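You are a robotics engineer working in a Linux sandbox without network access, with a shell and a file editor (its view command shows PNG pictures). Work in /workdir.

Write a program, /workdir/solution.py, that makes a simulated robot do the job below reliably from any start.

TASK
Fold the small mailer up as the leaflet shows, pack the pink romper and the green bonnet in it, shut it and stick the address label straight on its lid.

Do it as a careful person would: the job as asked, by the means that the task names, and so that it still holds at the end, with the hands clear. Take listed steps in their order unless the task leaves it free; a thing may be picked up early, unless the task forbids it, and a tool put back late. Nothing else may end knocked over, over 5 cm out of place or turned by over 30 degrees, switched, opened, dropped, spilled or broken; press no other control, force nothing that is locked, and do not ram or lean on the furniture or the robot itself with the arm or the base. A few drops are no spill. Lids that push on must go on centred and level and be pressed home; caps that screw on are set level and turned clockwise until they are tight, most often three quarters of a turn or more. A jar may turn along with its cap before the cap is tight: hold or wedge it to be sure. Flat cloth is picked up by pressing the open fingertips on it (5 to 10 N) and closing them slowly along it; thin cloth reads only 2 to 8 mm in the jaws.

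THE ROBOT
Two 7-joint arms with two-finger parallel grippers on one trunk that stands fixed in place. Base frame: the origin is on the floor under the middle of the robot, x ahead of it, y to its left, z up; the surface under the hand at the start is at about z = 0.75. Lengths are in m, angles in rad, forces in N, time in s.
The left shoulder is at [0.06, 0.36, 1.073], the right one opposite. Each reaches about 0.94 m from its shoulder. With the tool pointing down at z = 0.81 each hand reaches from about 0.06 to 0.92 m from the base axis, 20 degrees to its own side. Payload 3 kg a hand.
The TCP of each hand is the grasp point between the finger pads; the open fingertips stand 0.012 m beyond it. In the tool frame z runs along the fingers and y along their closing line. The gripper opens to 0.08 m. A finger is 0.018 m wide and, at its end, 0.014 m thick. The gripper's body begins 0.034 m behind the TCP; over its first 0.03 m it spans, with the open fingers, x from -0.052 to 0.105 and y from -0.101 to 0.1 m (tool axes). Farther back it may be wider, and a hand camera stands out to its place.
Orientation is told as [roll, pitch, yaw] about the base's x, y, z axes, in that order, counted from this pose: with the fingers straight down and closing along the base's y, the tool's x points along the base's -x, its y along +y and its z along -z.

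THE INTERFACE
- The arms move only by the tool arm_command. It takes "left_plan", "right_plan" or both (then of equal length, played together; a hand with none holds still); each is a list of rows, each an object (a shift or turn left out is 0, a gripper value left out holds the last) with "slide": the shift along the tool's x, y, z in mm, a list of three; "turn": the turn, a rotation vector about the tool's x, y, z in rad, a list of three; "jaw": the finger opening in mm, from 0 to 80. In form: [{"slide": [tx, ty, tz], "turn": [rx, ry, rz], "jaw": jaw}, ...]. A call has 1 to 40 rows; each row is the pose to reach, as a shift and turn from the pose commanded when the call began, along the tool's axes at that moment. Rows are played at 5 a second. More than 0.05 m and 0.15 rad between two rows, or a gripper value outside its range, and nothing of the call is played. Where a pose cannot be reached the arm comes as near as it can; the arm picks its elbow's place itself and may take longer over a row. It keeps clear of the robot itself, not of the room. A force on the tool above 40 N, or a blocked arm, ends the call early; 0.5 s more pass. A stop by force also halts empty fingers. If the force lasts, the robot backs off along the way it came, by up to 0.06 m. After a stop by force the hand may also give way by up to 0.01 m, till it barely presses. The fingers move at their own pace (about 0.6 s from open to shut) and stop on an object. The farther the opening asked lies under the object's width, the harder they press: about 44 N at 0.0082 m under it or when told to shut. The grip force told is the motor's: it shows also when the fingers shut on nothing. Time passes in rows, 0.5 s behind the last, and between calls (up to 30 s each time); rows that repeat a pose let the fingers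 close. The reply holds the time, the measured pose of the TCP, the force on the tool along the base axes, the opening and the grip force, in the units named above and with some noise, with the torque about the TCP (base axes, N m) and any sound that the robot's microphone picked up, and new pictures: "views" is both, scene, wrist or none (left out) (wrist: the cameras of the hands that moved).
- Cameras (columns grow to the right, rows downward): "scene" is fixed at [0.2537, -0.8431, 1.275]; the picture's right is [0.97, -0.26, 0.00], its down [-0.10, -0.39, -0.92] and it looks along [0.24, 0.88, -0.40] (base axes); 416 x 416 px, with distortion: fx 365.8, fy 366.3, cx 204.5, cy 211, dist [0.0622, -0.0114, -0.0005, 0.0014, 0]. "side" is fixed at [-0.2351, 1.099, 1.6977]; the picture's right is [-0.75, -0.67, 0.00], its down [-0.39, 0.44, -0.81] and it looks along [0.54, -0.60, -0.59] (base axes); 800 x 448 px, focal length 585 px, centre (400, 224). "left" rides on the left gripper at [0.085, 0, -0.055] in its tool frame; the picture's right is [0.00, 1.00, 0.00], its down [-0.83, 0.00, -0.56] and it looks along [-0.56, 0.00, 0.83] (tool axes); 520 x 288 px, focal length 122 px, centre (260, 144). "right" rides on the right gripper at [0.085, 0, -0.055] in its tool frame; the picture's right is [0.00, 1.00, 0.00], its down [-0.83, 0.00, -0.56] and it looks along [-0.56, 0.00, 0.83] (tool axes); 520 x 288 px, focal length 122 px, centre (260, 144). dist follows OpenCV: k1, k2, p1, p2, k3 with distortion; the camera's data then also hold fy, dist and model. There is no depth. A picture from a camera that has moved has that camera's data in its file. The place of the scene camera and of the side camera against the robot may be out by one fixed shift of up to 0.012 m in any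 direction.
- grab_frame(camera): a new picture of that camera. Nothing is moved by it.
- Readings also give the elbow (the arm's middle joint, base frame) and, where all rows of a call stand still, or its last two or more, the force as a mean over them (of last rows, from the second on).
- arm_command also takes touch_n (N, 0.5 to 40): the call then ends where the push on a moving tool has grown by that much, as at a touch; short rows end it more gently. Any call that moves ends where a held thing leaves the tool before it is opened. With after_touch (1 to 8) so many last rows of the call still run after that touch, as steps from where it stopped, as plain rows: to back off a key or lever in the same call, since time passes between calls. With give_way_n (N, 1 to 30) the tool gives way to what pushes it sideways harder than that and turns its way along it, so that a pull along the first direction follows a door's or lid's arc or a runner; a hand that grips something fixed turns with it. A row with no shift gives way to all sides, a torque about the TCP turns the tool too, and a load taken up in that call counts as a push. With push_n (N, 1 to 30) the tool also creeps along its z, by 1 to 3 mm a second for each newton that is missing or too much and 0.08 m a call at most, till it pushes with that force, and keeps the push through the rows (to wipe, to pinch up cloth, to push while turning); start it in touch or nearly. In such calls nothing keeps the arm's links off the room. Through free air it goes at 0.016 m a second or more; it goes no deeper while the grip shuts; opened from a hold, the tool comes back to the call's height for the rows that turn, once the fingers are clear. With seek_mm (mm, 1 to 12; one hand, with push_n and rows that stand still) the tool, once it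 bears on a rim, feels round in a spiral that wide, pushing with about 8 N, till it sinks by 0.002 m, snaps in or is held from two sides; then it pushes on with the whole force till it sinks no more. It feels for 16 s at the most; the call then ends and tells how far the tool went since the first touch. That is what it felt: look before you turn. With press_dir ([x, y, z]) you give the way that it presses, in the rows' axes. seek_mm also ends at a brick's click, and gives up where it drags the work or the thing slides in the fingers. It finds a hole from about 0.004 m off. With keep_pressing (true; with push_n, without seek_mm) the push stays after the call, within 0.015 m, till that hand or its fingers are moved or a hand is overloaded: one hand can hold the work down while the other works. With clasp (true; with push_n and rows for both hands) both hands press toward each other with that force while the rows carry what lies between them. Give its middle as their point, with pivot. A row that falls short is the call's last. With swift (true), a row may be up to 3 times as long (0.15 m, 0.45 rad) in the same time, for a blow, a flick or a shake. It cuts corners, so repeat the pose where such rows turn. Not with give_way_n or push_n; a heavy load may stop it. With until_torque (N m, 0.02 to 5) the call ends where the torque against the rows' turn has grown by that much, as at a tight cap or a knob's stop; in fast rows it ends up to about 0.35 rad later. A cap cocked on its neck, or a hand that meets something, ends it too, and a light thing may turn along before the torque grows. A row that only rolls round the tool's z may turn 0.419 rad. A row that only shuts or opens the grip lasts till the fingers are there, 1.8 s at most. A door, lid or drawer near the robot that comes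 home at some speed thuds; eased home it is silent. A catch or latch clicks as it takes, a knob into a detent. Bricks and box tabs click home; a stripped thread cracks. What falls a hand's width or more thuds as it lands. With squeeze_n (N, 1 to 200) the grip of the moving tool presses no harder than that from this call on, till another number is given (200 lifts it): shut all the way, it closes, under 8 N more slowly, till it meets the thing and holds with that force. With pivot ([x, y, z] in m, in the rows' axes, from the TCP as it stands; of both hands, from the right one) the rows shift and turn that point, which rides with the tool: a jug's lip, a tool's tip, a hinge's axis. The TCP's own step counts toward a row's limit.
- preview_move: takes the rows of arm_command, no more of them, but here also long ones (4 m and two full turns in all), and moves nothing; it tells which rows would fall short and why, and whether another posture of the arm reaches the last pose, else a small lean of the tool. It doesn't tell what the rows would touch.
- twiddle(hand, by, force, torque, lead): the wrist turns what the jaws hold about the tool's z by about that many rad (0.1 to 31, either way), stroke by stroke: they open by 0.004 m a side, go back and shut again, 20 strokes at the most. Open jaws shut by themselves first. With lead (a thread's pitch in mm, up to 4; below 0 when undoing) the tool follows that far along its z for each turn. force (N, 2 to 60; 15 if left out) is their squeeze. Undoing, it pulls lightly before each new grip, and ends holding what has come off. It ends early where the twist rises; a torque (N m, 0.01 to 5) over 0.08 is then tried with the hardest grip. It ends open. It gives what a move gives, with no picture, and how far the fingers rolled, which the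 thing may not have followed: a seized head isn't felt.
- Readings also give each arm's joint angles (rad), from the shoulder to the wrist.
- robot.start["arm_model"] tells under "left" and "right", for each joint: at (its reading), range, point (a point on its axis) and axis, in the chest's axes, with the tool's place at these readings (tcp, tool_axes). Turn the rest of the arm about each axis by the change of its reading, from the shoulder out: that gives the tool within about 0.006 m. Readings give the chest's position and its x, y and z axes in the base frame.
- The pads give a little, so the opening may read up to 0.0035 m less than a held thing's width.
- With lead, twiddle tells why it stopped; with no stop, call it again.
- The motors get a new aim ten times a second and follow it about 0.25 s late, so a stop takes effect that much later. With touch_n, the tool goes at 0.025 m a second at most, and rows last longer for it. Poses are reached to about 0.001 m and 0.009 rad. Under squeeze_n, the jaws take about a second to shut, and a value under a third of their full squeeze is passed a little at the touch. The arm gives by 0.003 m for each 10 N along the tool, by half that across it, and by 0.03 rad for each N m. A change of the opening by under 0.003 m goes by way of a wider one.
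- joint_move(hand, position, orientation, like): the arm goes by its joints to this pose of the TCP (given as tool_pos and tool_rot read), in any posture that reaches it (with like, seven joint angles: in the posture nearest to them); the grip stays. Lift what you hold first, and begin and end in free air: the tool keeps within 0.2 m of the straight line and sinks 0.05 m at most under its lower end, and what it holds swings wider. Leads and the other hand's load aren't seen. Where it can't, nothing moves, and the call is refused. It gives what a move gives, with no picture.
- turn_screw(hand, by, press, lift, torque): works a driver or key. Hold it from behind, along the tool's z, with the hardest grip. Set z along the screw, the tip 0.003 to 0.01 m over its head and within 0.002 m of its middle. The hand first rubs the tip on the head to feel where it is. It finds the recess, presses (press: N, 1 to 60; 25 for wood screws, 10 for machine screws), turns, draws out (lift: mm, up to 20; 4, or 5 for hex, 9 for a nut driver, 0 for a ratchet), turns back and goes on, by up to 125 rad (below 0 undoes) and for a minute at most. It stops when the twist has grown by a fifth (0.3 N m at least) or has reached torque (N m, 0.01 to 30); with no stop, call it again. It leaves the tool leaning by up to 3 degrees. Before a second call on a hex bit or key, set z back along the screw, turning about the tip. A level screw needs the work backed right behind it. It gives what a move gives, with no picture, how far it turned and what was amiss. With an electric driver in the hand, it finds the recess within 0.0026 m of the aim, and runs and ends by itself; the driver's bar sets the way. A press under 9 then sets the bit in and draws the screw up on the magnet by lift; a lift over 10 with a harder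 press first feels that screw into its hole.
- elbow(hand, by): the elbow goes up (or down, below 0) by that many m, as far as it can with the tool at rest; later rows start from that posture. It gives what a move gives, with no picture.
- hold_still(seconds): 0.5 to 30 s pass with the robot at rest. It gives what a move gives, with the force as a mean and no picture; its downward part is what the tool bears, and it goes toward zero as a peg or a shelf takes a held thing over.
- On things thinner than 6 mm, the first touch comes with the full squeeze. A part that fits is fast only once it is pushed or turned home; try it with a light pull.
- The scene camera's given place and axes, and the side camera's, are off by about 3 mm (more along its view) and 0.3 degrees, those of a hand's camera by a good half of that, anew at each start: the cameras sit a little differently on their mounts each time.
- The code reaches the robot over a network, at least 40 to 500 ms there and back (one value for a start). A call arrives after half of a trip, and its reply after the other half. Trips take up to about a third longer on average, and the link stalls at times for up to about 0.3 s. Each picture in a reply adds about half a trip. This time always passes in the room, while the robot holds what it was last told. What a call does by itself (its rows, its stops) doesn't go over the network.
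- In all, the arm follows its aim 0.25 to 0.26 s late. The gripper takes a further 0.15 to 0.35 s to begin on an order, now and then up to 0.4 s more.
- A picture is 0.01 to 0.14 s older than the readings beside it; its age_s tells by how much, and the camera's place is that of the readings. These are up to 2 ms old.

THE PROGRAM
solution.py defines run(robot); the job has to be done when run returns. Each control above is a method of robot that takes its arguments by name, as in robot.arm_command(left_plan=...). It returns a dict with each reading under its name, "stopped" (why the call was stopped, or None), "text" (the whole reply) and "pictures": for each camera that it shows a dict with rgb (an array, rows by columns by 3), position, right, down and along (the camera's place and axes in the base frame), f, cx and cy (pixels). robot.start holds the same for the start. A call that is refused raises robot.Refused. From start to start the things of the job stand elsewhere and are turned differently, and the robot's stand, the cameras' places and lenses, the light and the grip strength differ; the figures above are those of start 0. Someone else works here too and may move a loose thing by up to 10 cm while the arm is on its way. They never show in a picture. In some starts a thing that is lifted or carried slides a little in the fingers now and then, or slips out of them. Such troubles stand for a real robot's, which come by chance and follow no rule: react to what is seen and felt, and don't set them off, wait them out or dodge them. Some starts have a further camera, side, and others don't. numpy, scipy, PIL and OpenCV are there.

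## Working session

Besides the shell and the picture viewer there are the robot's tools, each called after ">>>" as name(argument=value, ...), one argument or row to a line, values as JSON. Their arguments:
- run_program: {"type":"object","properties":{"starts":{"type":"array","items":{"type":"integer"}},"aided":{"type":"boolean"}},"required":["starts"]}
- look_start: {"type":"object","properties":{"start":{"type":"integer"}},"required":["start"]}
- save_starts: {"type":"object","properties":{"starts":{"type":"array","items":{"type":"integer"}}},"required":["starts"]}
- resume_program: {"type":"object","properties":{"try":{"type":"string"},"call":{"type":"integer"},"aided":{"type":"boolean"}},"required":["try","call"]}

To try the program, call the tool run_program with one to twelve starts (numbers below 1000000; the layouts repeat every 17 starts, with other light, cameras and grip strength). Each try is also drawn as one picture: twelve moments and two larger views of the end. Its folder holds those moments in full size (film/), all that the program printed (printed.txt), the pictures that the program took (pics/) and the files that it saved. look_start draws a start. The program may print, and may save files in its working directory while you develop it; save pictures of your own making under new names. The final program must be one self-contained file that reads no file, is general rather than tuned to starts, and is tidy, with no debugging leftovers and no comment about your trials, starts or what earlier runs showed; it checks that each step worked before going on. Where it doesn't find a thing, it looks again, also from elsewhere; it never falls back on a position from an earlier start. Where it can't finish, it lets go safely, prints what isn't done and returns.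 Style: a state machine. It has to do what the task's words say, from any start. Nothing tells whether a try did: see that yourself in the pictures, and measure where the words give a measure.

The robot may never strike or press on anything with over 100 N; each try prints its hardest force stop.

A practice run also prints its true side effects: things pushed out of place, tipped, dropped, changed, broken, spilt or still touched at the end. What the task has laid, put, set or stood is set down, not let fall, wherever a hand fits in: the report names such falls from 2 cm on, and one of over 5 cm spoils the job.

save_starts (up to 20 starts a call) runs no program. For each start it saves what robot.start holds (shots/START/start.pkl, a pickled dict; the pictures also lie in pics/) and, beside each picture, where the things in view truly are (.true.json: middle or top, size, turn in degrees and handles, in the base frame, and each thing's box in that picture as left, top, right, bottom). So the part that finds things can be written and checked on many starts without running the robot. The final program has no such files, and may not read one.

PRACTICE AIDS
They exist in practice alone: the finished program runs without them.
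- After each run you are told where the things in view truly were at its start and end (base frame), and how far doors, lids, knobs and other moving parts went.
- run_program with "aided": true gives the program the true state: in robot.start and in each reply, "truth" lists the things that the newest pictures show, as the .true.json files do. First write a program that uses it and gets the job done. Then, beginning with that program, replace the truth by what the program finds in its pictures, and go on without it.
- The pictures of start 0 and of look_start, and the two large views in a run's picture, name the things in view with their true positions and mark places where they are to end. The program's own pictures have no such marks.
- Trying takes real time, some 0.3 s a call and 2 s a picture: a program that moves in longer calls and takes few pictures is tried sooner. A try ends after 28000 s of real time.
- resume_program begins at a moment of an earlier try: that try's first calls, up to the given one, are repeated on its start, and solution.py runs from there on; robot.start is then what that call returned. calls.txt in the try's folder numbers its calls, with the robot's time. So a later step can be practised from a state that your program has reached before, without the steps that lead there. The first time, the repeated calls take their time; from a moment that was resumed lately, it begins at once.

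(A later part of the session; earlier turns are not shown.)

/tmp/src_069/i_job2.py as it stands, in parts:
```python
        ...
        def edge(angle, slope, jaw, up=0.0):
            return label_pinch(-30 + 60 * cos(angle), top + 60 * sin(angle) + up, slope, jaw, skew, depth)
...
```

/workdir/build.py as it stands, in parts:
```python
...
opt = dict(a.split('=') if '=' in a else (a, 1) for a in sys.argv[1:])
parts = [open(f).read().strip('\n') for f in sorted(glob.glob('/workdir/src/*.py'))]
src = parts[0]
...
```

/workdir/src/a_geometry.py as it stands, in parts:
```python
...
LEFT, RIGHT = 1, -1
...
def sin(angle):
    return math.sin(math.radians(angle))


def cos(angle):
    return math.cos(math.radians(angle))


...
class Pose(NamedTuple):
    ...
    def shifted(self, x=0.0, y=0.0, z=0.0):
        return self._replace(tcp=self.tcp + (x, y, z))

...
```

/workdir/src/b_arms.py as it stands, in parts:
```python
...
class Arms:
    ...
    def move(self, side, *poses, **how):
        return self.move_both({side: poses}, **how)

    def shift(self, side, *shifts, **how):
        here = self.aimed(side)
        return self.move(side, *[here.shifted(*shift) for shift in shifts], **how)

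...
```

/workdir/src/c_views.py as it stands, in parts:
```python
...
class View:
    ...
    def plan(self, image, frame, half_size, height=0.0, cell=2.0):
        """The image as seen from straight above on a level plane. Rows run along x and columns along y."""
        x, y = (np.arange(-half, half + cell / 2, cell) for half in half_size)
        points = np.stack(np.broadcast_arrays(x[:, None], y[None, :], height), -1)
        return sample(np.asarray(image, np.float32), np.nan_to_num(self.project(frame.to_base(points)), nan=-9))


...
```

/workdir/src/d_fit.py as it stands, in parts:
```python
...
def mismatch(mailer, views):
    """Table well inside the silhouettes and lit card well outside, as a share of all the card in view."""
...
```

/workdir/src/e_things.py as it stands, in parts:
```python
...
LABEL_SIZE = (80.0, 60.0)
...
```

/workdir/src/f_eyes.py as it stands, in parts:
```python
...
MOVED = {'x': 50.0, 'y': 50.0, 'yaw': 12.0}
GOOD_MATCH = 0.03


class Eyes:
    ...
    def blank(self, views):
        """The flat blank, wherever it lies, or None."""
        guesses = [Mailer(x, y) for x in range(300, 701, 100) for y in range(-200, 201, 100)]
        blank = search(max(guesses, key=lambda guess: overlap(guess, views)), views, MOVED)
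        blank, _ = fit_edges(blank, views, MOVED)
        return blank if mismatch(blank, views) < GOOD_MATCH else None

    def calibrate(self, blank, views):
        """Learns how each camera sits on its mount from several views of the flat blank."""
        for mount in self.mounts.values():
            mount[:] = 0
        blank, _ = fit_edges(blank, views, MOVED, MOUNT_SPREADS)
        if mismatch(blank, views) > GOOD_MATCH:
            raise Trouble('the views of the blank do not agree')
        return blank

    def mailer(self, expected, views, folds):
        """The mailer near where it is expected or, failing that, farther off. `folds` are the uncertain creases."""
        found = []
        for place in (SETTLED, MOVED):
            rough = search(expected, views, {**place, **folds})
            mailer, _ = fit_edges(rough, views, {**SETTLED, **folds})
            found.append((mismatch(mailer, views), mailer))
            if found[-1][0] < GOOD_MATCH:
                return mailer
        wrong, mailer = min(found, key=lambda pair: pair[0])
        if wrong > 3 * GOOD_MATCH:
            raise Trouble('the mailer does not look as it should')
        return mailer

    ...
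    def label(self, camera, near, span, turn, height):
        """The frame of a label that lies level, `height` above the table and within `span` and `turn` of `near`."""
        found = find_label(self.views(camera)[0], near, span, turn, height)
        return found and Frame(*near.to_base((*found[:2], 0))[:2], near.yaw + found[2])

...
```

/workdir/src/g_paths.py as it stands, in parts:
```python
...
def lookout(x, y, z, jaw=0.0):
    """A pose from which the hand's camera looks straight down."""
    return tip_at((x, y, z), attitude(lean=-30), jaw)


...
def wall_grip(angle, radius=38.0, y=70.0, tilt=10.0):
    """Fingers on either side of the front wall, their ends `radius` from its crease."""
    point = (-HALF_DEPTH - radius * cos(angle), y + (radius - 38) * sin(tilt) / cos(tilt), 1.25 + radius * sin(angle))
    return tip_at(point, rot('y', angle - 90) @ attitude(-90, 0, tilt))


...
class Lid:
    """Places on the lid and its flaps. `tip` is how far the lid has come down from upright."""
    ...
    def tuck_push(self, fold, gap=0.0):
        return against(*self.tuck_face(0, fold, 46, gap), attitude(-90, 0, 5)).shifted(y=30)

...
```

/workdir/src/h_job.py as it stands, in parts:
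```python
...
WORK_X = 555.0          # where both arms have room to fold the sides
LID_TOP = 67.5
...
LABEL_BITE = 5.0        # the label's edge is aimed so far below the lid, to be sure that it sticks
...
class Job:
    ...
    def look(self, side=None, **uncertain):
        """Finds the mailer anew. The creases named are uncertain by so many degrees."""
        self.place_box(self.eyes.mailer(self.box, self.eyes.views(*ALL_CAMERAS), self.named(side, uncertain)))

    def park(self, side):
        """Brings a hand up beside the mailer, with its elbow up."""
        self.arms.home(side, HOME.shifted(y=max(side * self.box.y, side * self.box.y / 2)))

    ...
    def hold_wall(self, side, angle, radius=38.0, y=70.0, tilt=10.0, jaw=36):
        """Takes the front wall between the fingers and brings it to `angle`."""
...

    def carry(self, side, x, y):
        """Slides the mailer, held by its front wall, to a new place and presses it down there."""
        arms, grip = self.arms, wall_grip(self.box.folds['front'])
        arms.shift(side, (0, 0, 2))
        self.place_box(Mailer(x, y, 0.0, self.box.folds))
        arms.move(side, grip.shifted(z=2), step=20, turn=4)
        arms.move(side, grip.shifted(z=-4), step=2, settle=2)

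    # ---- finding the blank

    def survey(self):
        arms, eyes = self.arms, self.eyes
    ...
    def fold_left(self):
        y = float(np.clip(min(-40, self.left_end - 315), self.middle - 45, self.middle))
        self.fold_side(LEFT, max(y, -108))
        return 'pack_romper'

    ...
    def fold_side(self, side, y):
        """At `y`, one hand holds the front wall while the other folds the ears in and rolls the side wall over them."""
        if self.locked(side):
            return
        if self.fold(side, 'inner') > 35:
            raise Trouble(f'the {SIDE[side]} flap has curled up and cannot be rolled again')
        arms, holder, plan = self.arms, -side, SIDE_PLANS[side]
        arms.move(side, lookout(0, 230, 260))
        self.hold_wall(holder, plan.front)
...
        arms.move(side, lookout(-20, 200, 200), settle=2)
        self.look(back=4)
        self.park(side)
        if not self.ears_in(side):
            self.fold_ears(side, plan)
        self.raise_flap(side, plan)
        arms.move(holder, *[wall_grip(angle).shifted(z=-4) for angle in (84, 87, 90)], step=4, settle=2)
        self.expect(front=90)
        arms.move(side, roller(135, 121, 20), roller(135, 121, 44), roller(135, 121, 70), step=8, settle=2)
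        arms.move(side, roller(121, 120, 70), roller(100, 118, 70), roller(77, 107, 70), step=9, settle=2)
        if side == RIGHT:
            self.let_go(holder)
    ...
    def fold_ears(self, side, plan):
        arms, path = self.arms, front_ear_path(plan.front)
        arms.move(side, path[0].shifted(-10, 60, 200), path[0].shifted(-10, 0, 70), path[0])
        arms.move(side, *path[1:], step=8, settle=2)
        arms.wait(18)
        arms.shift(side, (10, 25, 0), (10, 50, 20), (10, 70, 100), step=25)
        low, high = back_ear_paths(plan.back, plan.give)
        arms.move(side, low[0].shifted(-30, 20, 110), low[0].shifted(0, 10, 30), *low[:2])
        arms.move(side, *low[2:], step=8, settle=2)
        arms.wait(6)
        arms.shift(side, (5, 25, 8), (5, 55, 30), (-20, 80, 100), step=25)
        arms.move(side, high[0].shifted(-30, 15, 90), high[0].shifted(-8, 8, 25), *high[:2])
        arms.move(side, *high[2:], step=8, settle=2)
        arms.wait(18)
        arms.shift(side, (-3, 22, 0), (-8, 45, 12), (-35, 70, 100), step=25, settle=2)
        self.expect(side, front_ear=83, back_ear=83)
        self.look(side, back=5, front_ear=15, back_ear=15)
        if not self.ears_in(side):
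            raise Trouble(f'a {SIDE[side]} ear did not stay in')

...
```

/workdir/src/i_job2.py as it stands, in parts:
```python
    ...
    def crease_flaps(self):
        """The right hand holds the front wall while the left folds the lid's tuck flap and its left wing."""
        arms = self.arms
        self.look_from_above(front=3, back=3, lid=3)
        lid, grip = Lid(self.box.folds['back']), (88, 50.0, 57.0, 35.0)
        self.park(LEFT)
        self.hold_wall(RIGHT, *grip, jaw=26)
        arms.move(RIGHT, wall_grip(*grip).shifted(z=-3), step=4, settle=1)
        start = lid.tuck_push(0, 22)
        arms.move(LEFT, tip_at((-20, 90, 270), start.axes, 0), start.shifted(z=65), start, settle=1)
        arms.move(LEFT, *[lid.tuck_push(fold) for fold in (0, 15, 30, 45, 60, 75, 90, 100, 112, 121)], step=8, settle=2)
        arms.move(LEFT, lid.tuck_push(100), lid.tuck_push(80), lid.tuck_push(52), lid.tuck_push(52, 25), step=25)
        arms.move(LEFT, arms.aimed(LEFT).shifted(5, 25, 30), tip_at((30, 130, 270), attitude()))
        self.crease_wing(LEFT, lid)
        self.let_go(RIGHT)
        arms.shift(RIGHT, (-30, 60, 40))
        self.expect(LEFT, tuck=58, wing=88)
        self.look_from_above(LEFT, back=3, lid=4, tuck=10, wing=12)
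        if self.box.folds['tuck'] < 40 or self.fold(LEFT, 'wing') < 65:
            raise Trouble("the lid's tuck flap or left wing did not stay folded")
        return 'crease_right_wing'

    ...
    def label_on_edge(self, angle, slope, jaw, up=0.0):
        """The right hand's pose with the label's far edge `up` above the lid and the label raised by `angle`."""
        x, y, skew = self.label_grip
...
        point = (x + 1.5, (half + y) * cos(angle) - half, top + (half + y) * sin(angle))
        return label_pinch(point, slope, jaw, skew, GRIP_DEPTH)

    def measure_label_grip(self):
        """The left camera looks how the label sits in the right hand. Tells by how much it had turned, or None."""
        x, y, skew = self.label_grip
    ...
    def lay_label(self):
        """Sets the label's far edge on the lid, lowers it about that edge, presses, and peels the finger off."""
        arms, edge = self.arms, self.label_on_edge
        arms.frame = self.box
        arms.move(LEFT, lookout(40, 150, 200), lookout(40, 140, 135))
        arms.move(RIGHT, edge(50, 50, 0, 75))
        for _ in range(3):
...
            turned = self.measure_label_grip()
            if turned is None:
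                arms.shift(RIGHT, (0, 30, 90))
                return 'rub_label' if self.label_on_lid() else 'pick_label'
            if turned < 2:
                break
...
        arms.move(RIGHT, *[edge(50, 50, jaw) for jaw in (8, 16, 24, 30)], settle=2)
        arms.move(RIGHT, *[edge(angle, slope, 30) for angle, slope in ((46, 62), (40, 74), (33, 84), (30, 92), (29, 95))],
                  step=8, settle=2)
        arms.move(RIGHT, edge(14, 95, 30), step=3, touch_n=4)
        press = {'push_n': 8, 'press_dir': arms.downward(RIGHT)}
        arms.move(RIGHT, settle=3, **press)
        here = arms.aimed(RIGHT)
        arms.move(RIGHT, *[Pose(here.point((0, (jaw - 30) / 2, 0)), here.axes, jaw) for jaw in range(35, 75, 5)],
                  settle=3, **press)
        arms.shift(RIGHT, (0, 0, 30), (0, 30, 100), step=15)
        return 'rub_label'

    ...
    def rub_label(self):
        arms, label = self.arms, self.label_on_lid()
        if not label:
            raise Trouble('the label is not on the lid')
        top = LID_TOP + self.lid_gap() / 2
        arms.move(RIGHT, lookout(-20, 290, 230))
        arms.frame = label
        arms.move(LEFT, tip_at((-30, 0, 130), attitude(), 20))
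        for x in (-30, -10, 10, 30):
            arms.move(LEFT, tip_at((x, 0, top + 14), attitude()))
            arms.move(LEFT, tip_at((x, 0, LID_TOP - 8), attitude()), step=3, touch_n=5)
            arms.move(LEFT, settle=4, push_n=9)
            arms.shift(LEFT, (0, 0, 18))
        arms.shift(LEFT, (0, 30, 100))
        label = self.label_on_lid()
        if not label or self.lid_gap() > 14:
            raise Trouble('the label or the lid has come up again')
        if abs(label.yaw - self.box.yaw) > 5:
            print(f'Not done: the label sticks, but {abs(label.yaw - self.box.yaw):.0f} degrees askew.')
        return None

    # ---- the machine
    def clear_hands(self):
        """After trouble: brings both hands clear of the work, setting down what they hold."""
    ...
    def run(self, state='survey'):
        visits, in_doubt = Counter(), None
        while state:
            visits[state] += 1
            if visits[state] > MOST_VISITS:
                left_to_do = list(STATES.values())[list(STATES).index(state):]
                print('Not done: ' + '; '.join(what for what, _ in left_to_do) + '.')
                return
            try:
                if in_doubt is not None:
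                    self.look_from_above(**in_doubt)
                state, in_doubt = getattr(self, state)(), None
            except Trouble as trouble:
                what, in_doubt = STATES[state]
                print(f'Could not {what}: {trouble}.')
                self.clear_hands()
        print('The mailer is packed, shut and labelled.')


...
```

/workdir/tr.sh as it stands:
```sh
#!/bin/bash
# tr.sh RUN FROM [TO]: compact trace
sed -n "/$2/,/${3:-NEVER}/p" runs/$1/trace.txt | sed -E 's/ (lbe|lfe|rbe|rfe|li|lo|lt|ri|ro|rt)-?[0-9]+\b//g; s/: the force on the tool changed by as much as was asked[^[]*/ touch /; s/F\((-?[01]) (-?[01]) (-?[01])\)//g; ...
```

```bash
cd /workdir && python3 - <<'E'
def sub(f,a,b,n=1):
    s=open('/workdir/src/'+f).read(); assert s.count(a)==n,(f,a,s.count(a)); open('/workdir/src/'+f,'w').write(s.replace(a,b))
sub('f_eyes.py','GOOD_MATCH = 0.03\n','GOOD_MATCH, FAIR_MATCH, BAD_MATCH = 0.02, 0.04, 0.09\n')
sub('f_eyes.py','mismatch(blank, views) < GOOD_MATCH','mismatch(blank, views) < FAIR_MATCH')
sub('f_eyes.py','mismatch(blank, views) > GOOD_MATCH','mismatch(blank, views) > FAIR_MATCH')
sub('f_eyes.py','3 * GOOD_MATCH','BAD_MATCH')
sub('h_job.py','''        arms.shift(side, (5, 25, 8), (5, 55, 30), (-20, 80, 100), step=25)
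''','''        arms.shift(side, (5, 25, 8), (5, 55, 30), (-20, 80, 100), step=25)
        self.park(side)
''')
sub('h_job.py','''    def carry(self, side, x, y):
        """Slides the mailer, held by its front wall, to a new place and presses it down there."""
        arms, grip = self.arms, wall_grip(self.box.folds['front'])
''','''    def carry(self, side, grip, x, y):
        """Slides the mailer, held by its front wall, to a new place and presses it down. The other hand looks at it."""
        arms = self.arms
''')
sub('h_job.py','''        arms.move(side, grip.shifted(z=-4), step=2, settle=2)
''','''        arms.move(side, grip.shifted(z=-4), step=2, settle=2)
        arms.move(-side, lookout(-20, 200, 200), settle=2)
        self.look(back=4)
        self.park(-side)
''')
sub('h_job.py','''        self.carry(holder, WORK_X, y)
        arms.move(side, lookout(-20, 200, 200), settle=2)
        self.look(back=4)
        self.park(side)
''','''        self.carry(holder, wall_grip(plan.front), WORK_X, y)
''')
sub('h_job.py','max(y, -108)','max(y, -115)')
sub('i_job2.py','''        lid, grip = Lid(self.box.folds['back']), (88, 50.0, 57.0, 35.0)
        self.park(LEFT)
        self.hold_wall(RIGHT, *grip, jaw=26)
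        arms.move(RIGHT, wall_grip(*grip).shifted(z=-3), step=4, settle=1)
        start = lid.tuck_push(0, 22)
''','''        grip = (88, 50.0, 57.0, 35.0)
        self.park(LEFT)
        self.hold_wall(RIGHT, *grip, jaw=26)
        self.carry(RIGHT, wall_grip(*grip), WORK_X - 5, float(np.clip(-25, self.middle - 120, self.middle + 120)))
        lid = Lid(self.box.folds['back'])
        start = lid.tuck_push(0, 22)
''')
sub('i_job2.py','''        """The right hand's pose with the label's far edge `up` above the lid and the label raised by `angle`."""
        x, y, skew = self.label_grip
        half, top = LABEL_SIZE[1] / 2, LID_TOP - LABEL_BITE + up
        point = (x + 1.5, (half + y) * cos(angle) - half, top + (half + y) * sin(angle))
''','''        """The right hand's pose with the label's far edge `up` above the lid and the label raised by `angle`.

        Fingers that are steeper than the label bend it, and come nearer so that they do not pull at the edge."""
        x, y, skew = self.label_grip
        half, top = LABEL_SIZE[1] / 2, LID_TOP - LABEL_BITE + up
        slack = 22 * (1 - cos(min(slope - angle, 66)))
        point = (x + 1.5, (half + y) * cos(angle) - half - slack, top + (half + y) * sin(angle))
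''')
sub('i_job2.py','''        arms.move(RIGHT, edge(50, 50, 0, 15), edge(50, 50, 0), step=3, settle=1)
''','''        arms.move(LEFT, lookout(40, 230, 220))
        arms.move(RIGHT, edge(50, 50, 0, 15), edge(50, 50, 0), step=3, settle=1)
''')
sub('i_job2.py','''        if abs(label.yaw - self.box.yaw) > 5:
            print(f'Not done: the label sticks, but {abs(label.yaw - self.box.yaw):.0f} degrees askew.')
        return None
''','''        askew = abs(label.yaw - self.box.yaw)
        print('The mailer is packed, shut and labelled.' if askew < 6 else
              f'Not done: the label is not straight, but sticks {askew:.0f} degrees askew.')
        return None
''')
sub('i_job2.py','''                self.clear_hands()
        print('The mailer is packed, shut and labelled.')
''','''                self.clear_hands()
''')
E
python3 build.py fall=0 recover=1 && python3 mock.py 9 | tail -2; python3 dev/audit.py 9 0 3 | grep -v "pinch_up\|raise_back"; python3 build.py fall=0 recover=1 resume=072_start43:lay_label,072_start41:lay_label,072_start39:lay_label
```

```text
The mailer is packed, shut and labelled.
END rub_label t=860 wall=4
layout 9
The mailer is packed, shut and labelled.
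END rub_label t=863 wall=4
  hands raise_front:1207<raise_front 18 fin- palm
  hands latch:1366<fold_left 18 palm blk
  hands latch:1368<fold_left 10 palm blk
  hands latch:1371<fold_left 14 palm blk
layout 0
The mailer is packed, shut and labelled.
END rub_label t=865 wall=4
   fold_ears:1314<fold_right bagged grey top 5 r pilot
   fold_ears:1315<fold_right bagged grey top 13 r l7
   fold_ears:1319<fold_right bagged grey top 9 r tip-
   fold_ears:1319<fold_left bagged navy top 9 l palm
   raise_flap:1335<fold_left bagged grey top 14 r cam
   raise_flap:1336<fold_left bagged grey top 14 r cam
   raise_flap:1337<fold_left bagged grey top 14 r cam
   carry:1081<crease_flaps bagged grey top 0 r cam
   carry:1082<crease_flaps bagged grey top 0 r cam
   carry:1083<crease_flaps bagged grey top 0 r cam
   park:1045<crease_flaps bagged grey top 0 r cam
   crease_flaps:1486<crease_flaps bagged grey top 0 r cam
   crease_flaps:1487<crease_flaps bagged grey top 0 r cam
   crease_flaps:1488<crease_flaps bagged grey top 0 r cam
   crease_flaps:1489<crease_flaps bagged grey top 0 r cam
   crease_wing:1516<crease_flaps bagged grey top 0 r cam
   crease_wing:1517<crease_flaps bagged grey top 0 r cam
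   crease_wing:1519<crease_flaps bagged grey top 0 r cam
   crease_wing:1522<crease_flaps bagged grey top 0 r cam
   let_go_wall:1070<crease_flaps bagged grey top 0 r cam
   let_go_wall:1071<crease_flaps bagged grey top 6 r cam
layout 3
The mailer is packed, shut and labelled.
END rub_label t=865 wall=4
   fold_ears:1314<fold_left bagged navy top 1 l l7
   fold_ears:1315<fold_left bagged navy top 9 l l7
   fold_ears:1317<fold_left bagged navy top 12 l blk
   fold_ears:1319<fold_left bagged navy top 5 l tip+
   raise_flap:1336<fold_left bagged navy top 14 l tip+
   pick_garment:1437<pack_romper bagged navy top 11 l fin+
072_start43 lay_label call 337 t 762.7
072_start41 lay_label call 346 t 835.6
072_start39 lay_label call 329 t 771.6
```

```bash
cd /workdir && sed -i 's/np.clip(-25, self.middle - 120, self.middle + 120)/np.clip(-25, self.middle - 45, self.middle + 75)/' src/i_job2.py && python3 build.py fall=0 recover=1 && python3 dev/audit.py 9 0 3 7 | grep "layout\|crease_\|shut\|label"; python3 build.py fall=0 recover=1 resume=072_start43:lay_label,072_start41:lay_label,072_start39:lay_label
```

```text
layout 9
The mailer is packed, shut and labelled.
END rub_label t=863 wall=4
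layout 0
The mailer is packed, shut and labelled.
END rub_label t=865 wall=3
layout 3
The mailer is packed, shut and labelled.
END rub_label t=865 wall=3
layout 7
The mailer is packed, shut and labelled.
END rub_label t=864 wall=3
072_start43 lay_label call 337 t 762.7
072_start41 lay_label call 346 t 835.6
072_start39 lay_label call 329 t 771.6
```

>>> resume_program(
  try="072_start43",
  call=337,
  aided=true,
)

```text
start 43: the program ran to its end; ended at 829 s after 45 calls; force stops 0; side effects: none; picture: runs/073_start43/film.png
truly, at the start (base frame, m): small mailer middle [0.488, -0.049, 0.751], turned -91.0 degrees; pink romper middle [0.526, 0.274, 0.758], turned 7.0 degrees; small mailer inside top [0.492, -0.049, 0.753], turned -91.0 degrees; green bonnet middle [0.495, 0.393, 0.759], turned 9.0 degrees; address label middle [0.458, -0.452, 0.825], turned -81.0 degrees; bagged navy top middle [0.767, 0.377, 0.782], turned -88.0 degrees; label feeder middle [0.501, -0.445, 0.787], turned -81.0 degrees; small mailer right inner wall middle [0.484, -0.256, 0.751], turned to -0.0 degrees (shut 90.0, open 0.0); small mailer right wall top middle [0.485, -0.221, 0.751], turned to -0.0 degrees (shut 90.0, open 0.0); small mailer right back ear middle [0.565, -0.171, 0.751], turned to 0.0 degrees (shut 90.0, open 0.0); small mailer right lid wing middle [0.646, -0.167, 0.751], turned to 0.0 degrees (shut 90.0, open 0.0); small mailer right outer wall middle [0.485, -0.185, 0.751], turned to -0.0 degrees (shut 90.0, open 0.0); small mailer left inner wall middle [0.492, 0.158, 0.751], turned to -0.0 degrees (shut 90.0, open 0.0); small mailer left wall top middle [0.491, 0.123, 0.751], turned to -0.0 degrees (shut 90.0, open 0.0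); bagged checked shirt middle [0.822, 0.391, 0.763], turned -89.0 degrees; small mailer left lid wing middle [0.65, 0.064, 0.751], turned to 0.0 degrees (shut 90.0, open 0.0)
truly, at the end (base frame, m): small mailer middle [0.558, -0.044, 0.751], turned -89.0 degrees; pink romper middle [0.562, -0.046, 0.76]; small mailer inside top [0.562, -0.044, 0.753], turned -89.0 degrees; green bonnet middle [0.563, -0.046, 0.772]; address label middle [0.563, -0.029, 0.816], turned -101.0 degrees; small mailer right wall top middle [0.56, -0.144, 0.817], turned to 85.7 degrees (shut 90.0, open 0.0); small mailer left wall top middle [0.557, 0.056, 0.817], turned to 86.2 degrees (shut 90.0, open 0.0); small mailer right lid wing middle [0.563, -0.136, 0.791], turned to 89.5 degrees (shut 90.0, open 0.0); small mailer right outer wall middle [0.56, -0.148, 0.784], turned to 89.6 degrees (shut 90.0, open 0.0); small mailer left lid wing middle [0.56, 0.048, 0.791], turned to 89.1 degrees (shut 90.0, open 0.0); small mailer right front ear middle [0.53, -0.145, 0.784], turned to 89.4 degrees (shut 90.0, open 0.0); small mailer left outer wall middle [0.557, 0.059, 0.784], turned to 89.6 degrees (shut 90.0, open 0.0); small mailer right inner wall middle [0.56, -0.141, 0.785], turned to 93.7 degrees (shut 90.0, open 0.0); small mailer left front ear middle [0.527, 0.056, 0.784], turned to 89.4 degrees (shut 90.0, open 0.0); small mailer left inner wall middle [0.557, 0.052, 0.785], turned to 93.1 degrees (shut 90.0, open 0.0); small mailer right back ear middle [0.587, -0.144, 0.782], turned to 89.4 degrees (shut 90.0, open 0.0)
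truly, parts that move: small mailer right inner wall turns from 90 (shut) to 0 (open) degrees: -0 at the start, -0 to 110.7 on the way, 93.7 at the end; small mailer right wall top turns from 90 (shut) to 0 (open) degrees: -0 at the start, -0 to 92.7 on the way, 85.7 at the end; small mailer right back ear turns from 90 (shut) to 0 (open) degrees: 0 at the start, -1.2 to 137.2 on the way, 89.4 at the end; small mailer right lid wing turns from 90 (shut) to 0 (open) degrees: 0 at the start, -1 to 150.1 on the way, 89.5 at the end; small mailer right outer wall turns from 90 (shut) to 0 (open) degrees: -0 at the start, -0 to 90.4 on the way, 89.6 at the end; small mailer left inner wall turns from 90 (shut) to 0 (open) degrees: -0 at the start, -0 to 110.6 on the way, 93.1 at the end; small mailer left wall top turns from 90 (shut) to 0 (open) degrees: -0 at the start, -0.9 to 99.2 on the way, 86.2 at the end; small mailer left lid wing turns from 90 (shut) to 0 (open) degrees: 0 at the start, 0 to 140.5 on the way, 89.1 at the end
Not done: the label is not straight, but sticks 13 degrees askew.
END rub_label t=828 wall=85
```

```bash
cd /workdir; W=200 ./tr.sh 073_start43 "== lay_label" "== rub_label" | sed -E 's/(ba|fr|lw|rw|tu|LID)[0-9]+ //g; s/STOP stopped in row//'; echo; W=200 ./tr.sh 072_start43 "== lay_label" "== rub_label" | sed -E 's/(ba|fr|lw|rw|tu|LID)[0-9]+ //g; s/STOP stopped in row//' | head -6
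```

```text
== lay_label call 337 t=769 wall 0
338 t771 lay_label:1628  L(40.8 139.0 134.5)w0.0  [box(557 -50 0) y1 t0 lab(459 -454 161) y8 t53]
339 t774 lay_label:1629  R(-29.7 -1.7 176.1)w0.5  [box(557 -50 0) y1 t0 lab(558 -46 163) y0 t55]
340 t775 lay_label:1631  R(-29.6 -1.9 120.3)w0.5  [box(557 -50 0) y1 t0 lab(558 -46 107) y-1 t53]
   LABEL got [-0.4 -3.8 -0.5] true ([0.6, -4.6, -1.7], -1.1, 53)
342 t776 lay_label:1638  L(40.9 229.5 220.5)w0.0  [box(557 -50 0) y1 t0 lab(558 -46 107) y-1 t53]
343 t779 lay_label:1639  R(-28.4 0.2 98.7)w0.5  [box(557 -50 0) y1 t0 lab(559 -40 88) y0 t45]
344 t781 lay_label:1640  R(-28.9 11.6 107.6)w30.5  [box(557 -50 0) y1 t0 lab(558 -39 88) y1 t44]
345 t783 lay_label:1641  R(-29.0 7.1 77.9)w30.5  [box(557 -50 0) y1 t0 lab(562 -35 76) y-10 t19]
346 t785 lay_label:1643  R(-28.4 2.6 67.9)F(-0 -1 2)w30.4  5 (right hand) touch [box(557 -49 0) y1 t0 lab(561 -35 66) y-11 t3]
347 t786 lay_label:1645  R(-27.7 3.4 67.2)F(0 -1 6)w30.0  [box(558 -49 0) y1 t0 lab(562 -34 66) y-11 t3]
348 t789 lay_label:1647  R(-28.1 -14.0 68.1)F(0 2 9)w70.2  [box(557 -43 0) y1 t0 lab(562 -28 66) y-11 t3]
349 t791 lay_label:1649  R(-28.2 -45.1 164.7)w69.7  [box(557 -44 0) y1 t0 lab(562 -29 66) y-11 t3]
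== rub_label call 349 t=791 wall 35

== lay_label call 337 t=763 wall 1661
338 t765 lay_label:1622  L(39.5 140.0 135.2)w0.0  [box(558 -52 0) y0 t0 lab(459 -453 160) y12 t53]
339 t768 lay_label:1623  R(-30.7 -0.5 176.7)w0.1  [box(558 -52 0) y0 t0 lab(557 -44 162) y3 t55]
340 t769 lay_label:1625  R(-30.7 -0.0 121.3)w0.1  [box(558 -52 0) y0 t0 lab(557 -43 107) y3 t53]
   LABEL got [-1.2 -2.2  0. ] true ([0.6, -3.0, -1.4], 2.8, 53)
342 t772 lay_label:1632  R(-29.1 1.3 100.2)w0.1  [box(558 -52 0) y0 t0 lab(559 -38 89) y2 t46]
```

```bash
cd /workdir && wc -l src/*.py && grep -n "def \|^[A-Z_]* *=" src/i_job2.py && sed -n '/def pick_label/,$p' src/i_job2.py
```

```text
  175 src/a_geometry.py
  170 src/b_arms.py
  126 src/c_views.py
  155 src/d_fit.py
  100 src/e_things.py
   76 src/f_eyes.py
  148 src/g_paths.py
  420 src/h_job.py
  326 src/i_job2.py
 1696 total
4:    def pack_romper(self):
8:    def pack_bonnet(self):
12:    def pack(self, colour, height):
20:        def held(x, y, z):
33:    def is_packed(self, colour):
37:    def seek_garment(self, colour):
48:    def pick_garment(self, colour):
66:    def end_in_reach(self, ends):
73:    def pinch_up(self):
82:    def put_garment_back(self, place):
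92:    def crease_flaps(self):
115:    def crease_right_wing(self):
130:    def crease_wing(self, side, lid):
141:    def shut(self):
172:    def lid_gap(self):
177:    def seek_label(self):
192:    def pick_label(self):
199:        def pinch(y, z, jaw, slope=38):
217:    def label_on_edge(self, angle, slope, jaw, up=0.0):
227:    def measure_label_grip(self):
240:    def lay_label(self):
268:    def label_on_lid(self):
272:    def rub_label(self):
296:    def clear_hands(self):
307:    def run(self, state='survey'):
325:def run(robot):
    def pick_label(self):
        """Pinches the label's free end from the side and lifts it as the jaws shut."""
        arms = self.arms
        self.park(RIGHT)
        label = arms.frame = self.seek_label()
        arms.home(RIGHT, HOME.shifted(0, 80, 30))

        def pinch(y, z, jaw, slope=38):
            return label_pinch((LABEL_GRIP[0], y, z), slope, jaw, skew)
        for skew in (0, 10, -12, -24):
            if arms.reaches(RIGHT, [pinch(70, 170, 34), pinch(55, 89, 34), pinch(17.5, 62, 34), pinch(14, 170, 0, 50)]):
                break
        else:
            raise Trouble('the label is out of reach')
        arms.move(RIGHT, pinch(70, 170, 34), pinch(55, 89, 34), settle=2)
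        seen = self.eyes.label('right', label, 15, 8, LABEL_HEIGHT)
        if not seen or np.linalg.norm(seen.origin - label.origin) > 7:
            raise Trouble('the label has moved')
        arms.move(RIGHT, pinch(17.5, 62, 34), step=12, settle=2)
        arms.move(RIGHT, pinch(17.5, 66, 24), pinch(17.5, 69, 24), settle=3)
        arms.move(RIGHT, pinch(17.5, 74, 14), pinch(16.5, 86, 7), pinch(13.5, 100, 0), pinch(10.5, 110, 0), settle=4)
        arms.move(RIGHT, pinch(10.5, 175, 0, 50), step=15, settle=1)
        self.label_grip = (*LABEL_GRIP, skew)
        return 'lay_label'

    def label_on_edge(self, angle, slope, jaw, up=0.0):
        """The right hand's pose with the label's far edge `up` above the lid and the label raised by `angle`.

        Fingers that are steeper than the label bend it, and come nearer so that they do not pull at the edge."""
        x, y, skew = self.label_grip
        half, top = LABEL_SIZE[1] / 2, LID_TOP - LABEL_BITE + up
        slack = 22 * (1 - cos(min(slope - angle, 66)))
        point = (x + 1.5, (half + y) * cos(angle) - half - slack, top + (half + y) * sin(angle))
        return label_pinch(point, slope, jaw, skew, GRIP_DEPTH)

    def measure_label_grip(self):
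        """The left camera looks how the label sits in the right hand. Tells by how much it had turned, or None."""
        x, y, skew = self.label_grip
        hand = self.arms.measured(RIGHT)
        axes = hand.axes @ attitude(0, skew, -90).T @ rot('x', -3)
        plane = Plane(hand.point((0, 0, FINGERTIP[2] - GRIP_DEPTH)) + axes @ (-x, y, 0), axes)
        found = self.eyes.held_label('left', plane)
        if not found:
            return None
        x, y, _ = (x - found[0], -y - found[1], 0) @ rot('z', found[2])
        self.label_grip = (x, -y, skew + found[2])
        return abs(found[2])

    def lay_label(self):
        """Sets the label's far edge on the lid, lowers it about that edge, presses, and peels the finger off."""
        arms, edge = self.arms, self.label_on_edge
        arms.frame = self.box
        arms.move(LEFT, lookout(40, 150, 200), lookout(40, 140, 135))
        arms.move(RIGHT, edge(50, 50, 0, 75))
        for _ in range(3):
            arms.move(RIGHT, edge(50, 50, 0, 19), settle=3)
            turned = self.measure_label_grip()
            if turned is None:
                arms.shift(RIGHT, (0, 30, 90))
                return 'rub_label' if self.label_on_lid() else 'pick_label'
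            if turned < 2:
                break
        arms.move(LEFT, lookout(40, 230, 220))
        arms.move(RIGHT, edge(50, 50, 0, 15), edge(50, 50, 0), step=3, settle=1)
        arms.move(RIGHT, *[edge(50, 50, jaw) for jaw in (8, 16, 24, 30)], settle=2)
        arms.move(RIGHT, *[edge(angle, slope, 30) for angle, slope in ((46, 62), (40, 74), (33, 84), (30, 92), (29, 95))],
                  step=8, settle=2)
        arms.move(RIGHT, edge(14, 95, 30), step=3, touch_n=4)
        press = {'push_n': 8, 'press_dir': arms.downward(RIGHT)}
        arms.move(RIGHT, settle=3, **press)
        here = arms.aimed(RIGHT)
        arms.move(RIGHT, *[Pose(here.point((0, (jaw - 30) / 2, 0)), here.axes, jaw) for jaw in range(35, 75, 5)],
                  settle=3, **press)
        arms.shift(RIGHT, (0, 0, 30), (0, 30, 100), step=15)
        return 'rub_label'

    def label_on_lid(self):
        self.look_from_above(lid=4)
        return self.eyes.label('left', self.box, 40, 24, LID_TOP + self.lid_gap() / 2)

    def rub_label(self):
        arms, label = self.arms, self.label_on_lid()
        if not label:
            raise Trouble('the label is not on the lid')
        top = LID_TOP + self.lid_gap() / 2
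        arms.move(RIGHT, lookout(-20, 290, 230))
        arms.frame = label
        arms.move(LEFT, tip_at((-30, 0, 130), attitude(), 20))
        for x in (-30, -10, 10, 30):
            arms.move(LEFT, tip_at((x, 0, top + 14), attitude()))
            arms.move(LEFT, tip_at((x, 0, LID_TOP - 8), attitude()), step=3, touch_n=5)
            arms.move(LEFT, settle=4, push_n=9)
            arms.shift(LEFT, (0, 0, 18))
        arms.shift(LEFT, (0, 30, 100))
        label = self.label_on_lid()
        if not label or self.lid_gap() > 14:
            raise Trouble('the label or the lid has come up again')
        askew = abs(label.yaw - self.box.yaw)
        print('The mailer is packed, shut and labelled.' if askew < 6 else
              f'Not done: the label is not straight, but sticks {askew:.0f} degrees askew.')
        return None

    # ---- the machine

    def clear_hands(self):
        """After trouble: brings both hands clear of the work, setting down what they hold."""
        free, holding = [side for side in SIDE if side not in self.put_down], list(self.put_down)
        for side in free + holding + free:
            self.arms.frame = self.box or BASE
            if side in self.put_down:
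                with suppress(Trouble):
                    self.let_go(side)
            with suppress(Trouble):
                self.arms.withdraw(side)

    def run(self, state='survey'):
        visits, in_doubt = Counter(), None
        while state:
            visits[state] += 1
            if visits[state] > MOST_VISITS:
                left_to_do = list(STATES.values())[list(STATES).index(state):]
                print('Not done: ' + '; '.join(what for what, _ in left_to_do) + '.')
                return
            try:
                if in_doubt is not None:
                    self.look_from_above(**in_doubt)
                state, in_doubt = getattr(self, state)(), None
            except Trouble as trouble:
                what, in_doubt = STATES[state]
                print(f'Could not {what}: {trouble}.')
                self.clear_hands()


def run(robot):
    Job(robot).run()
```

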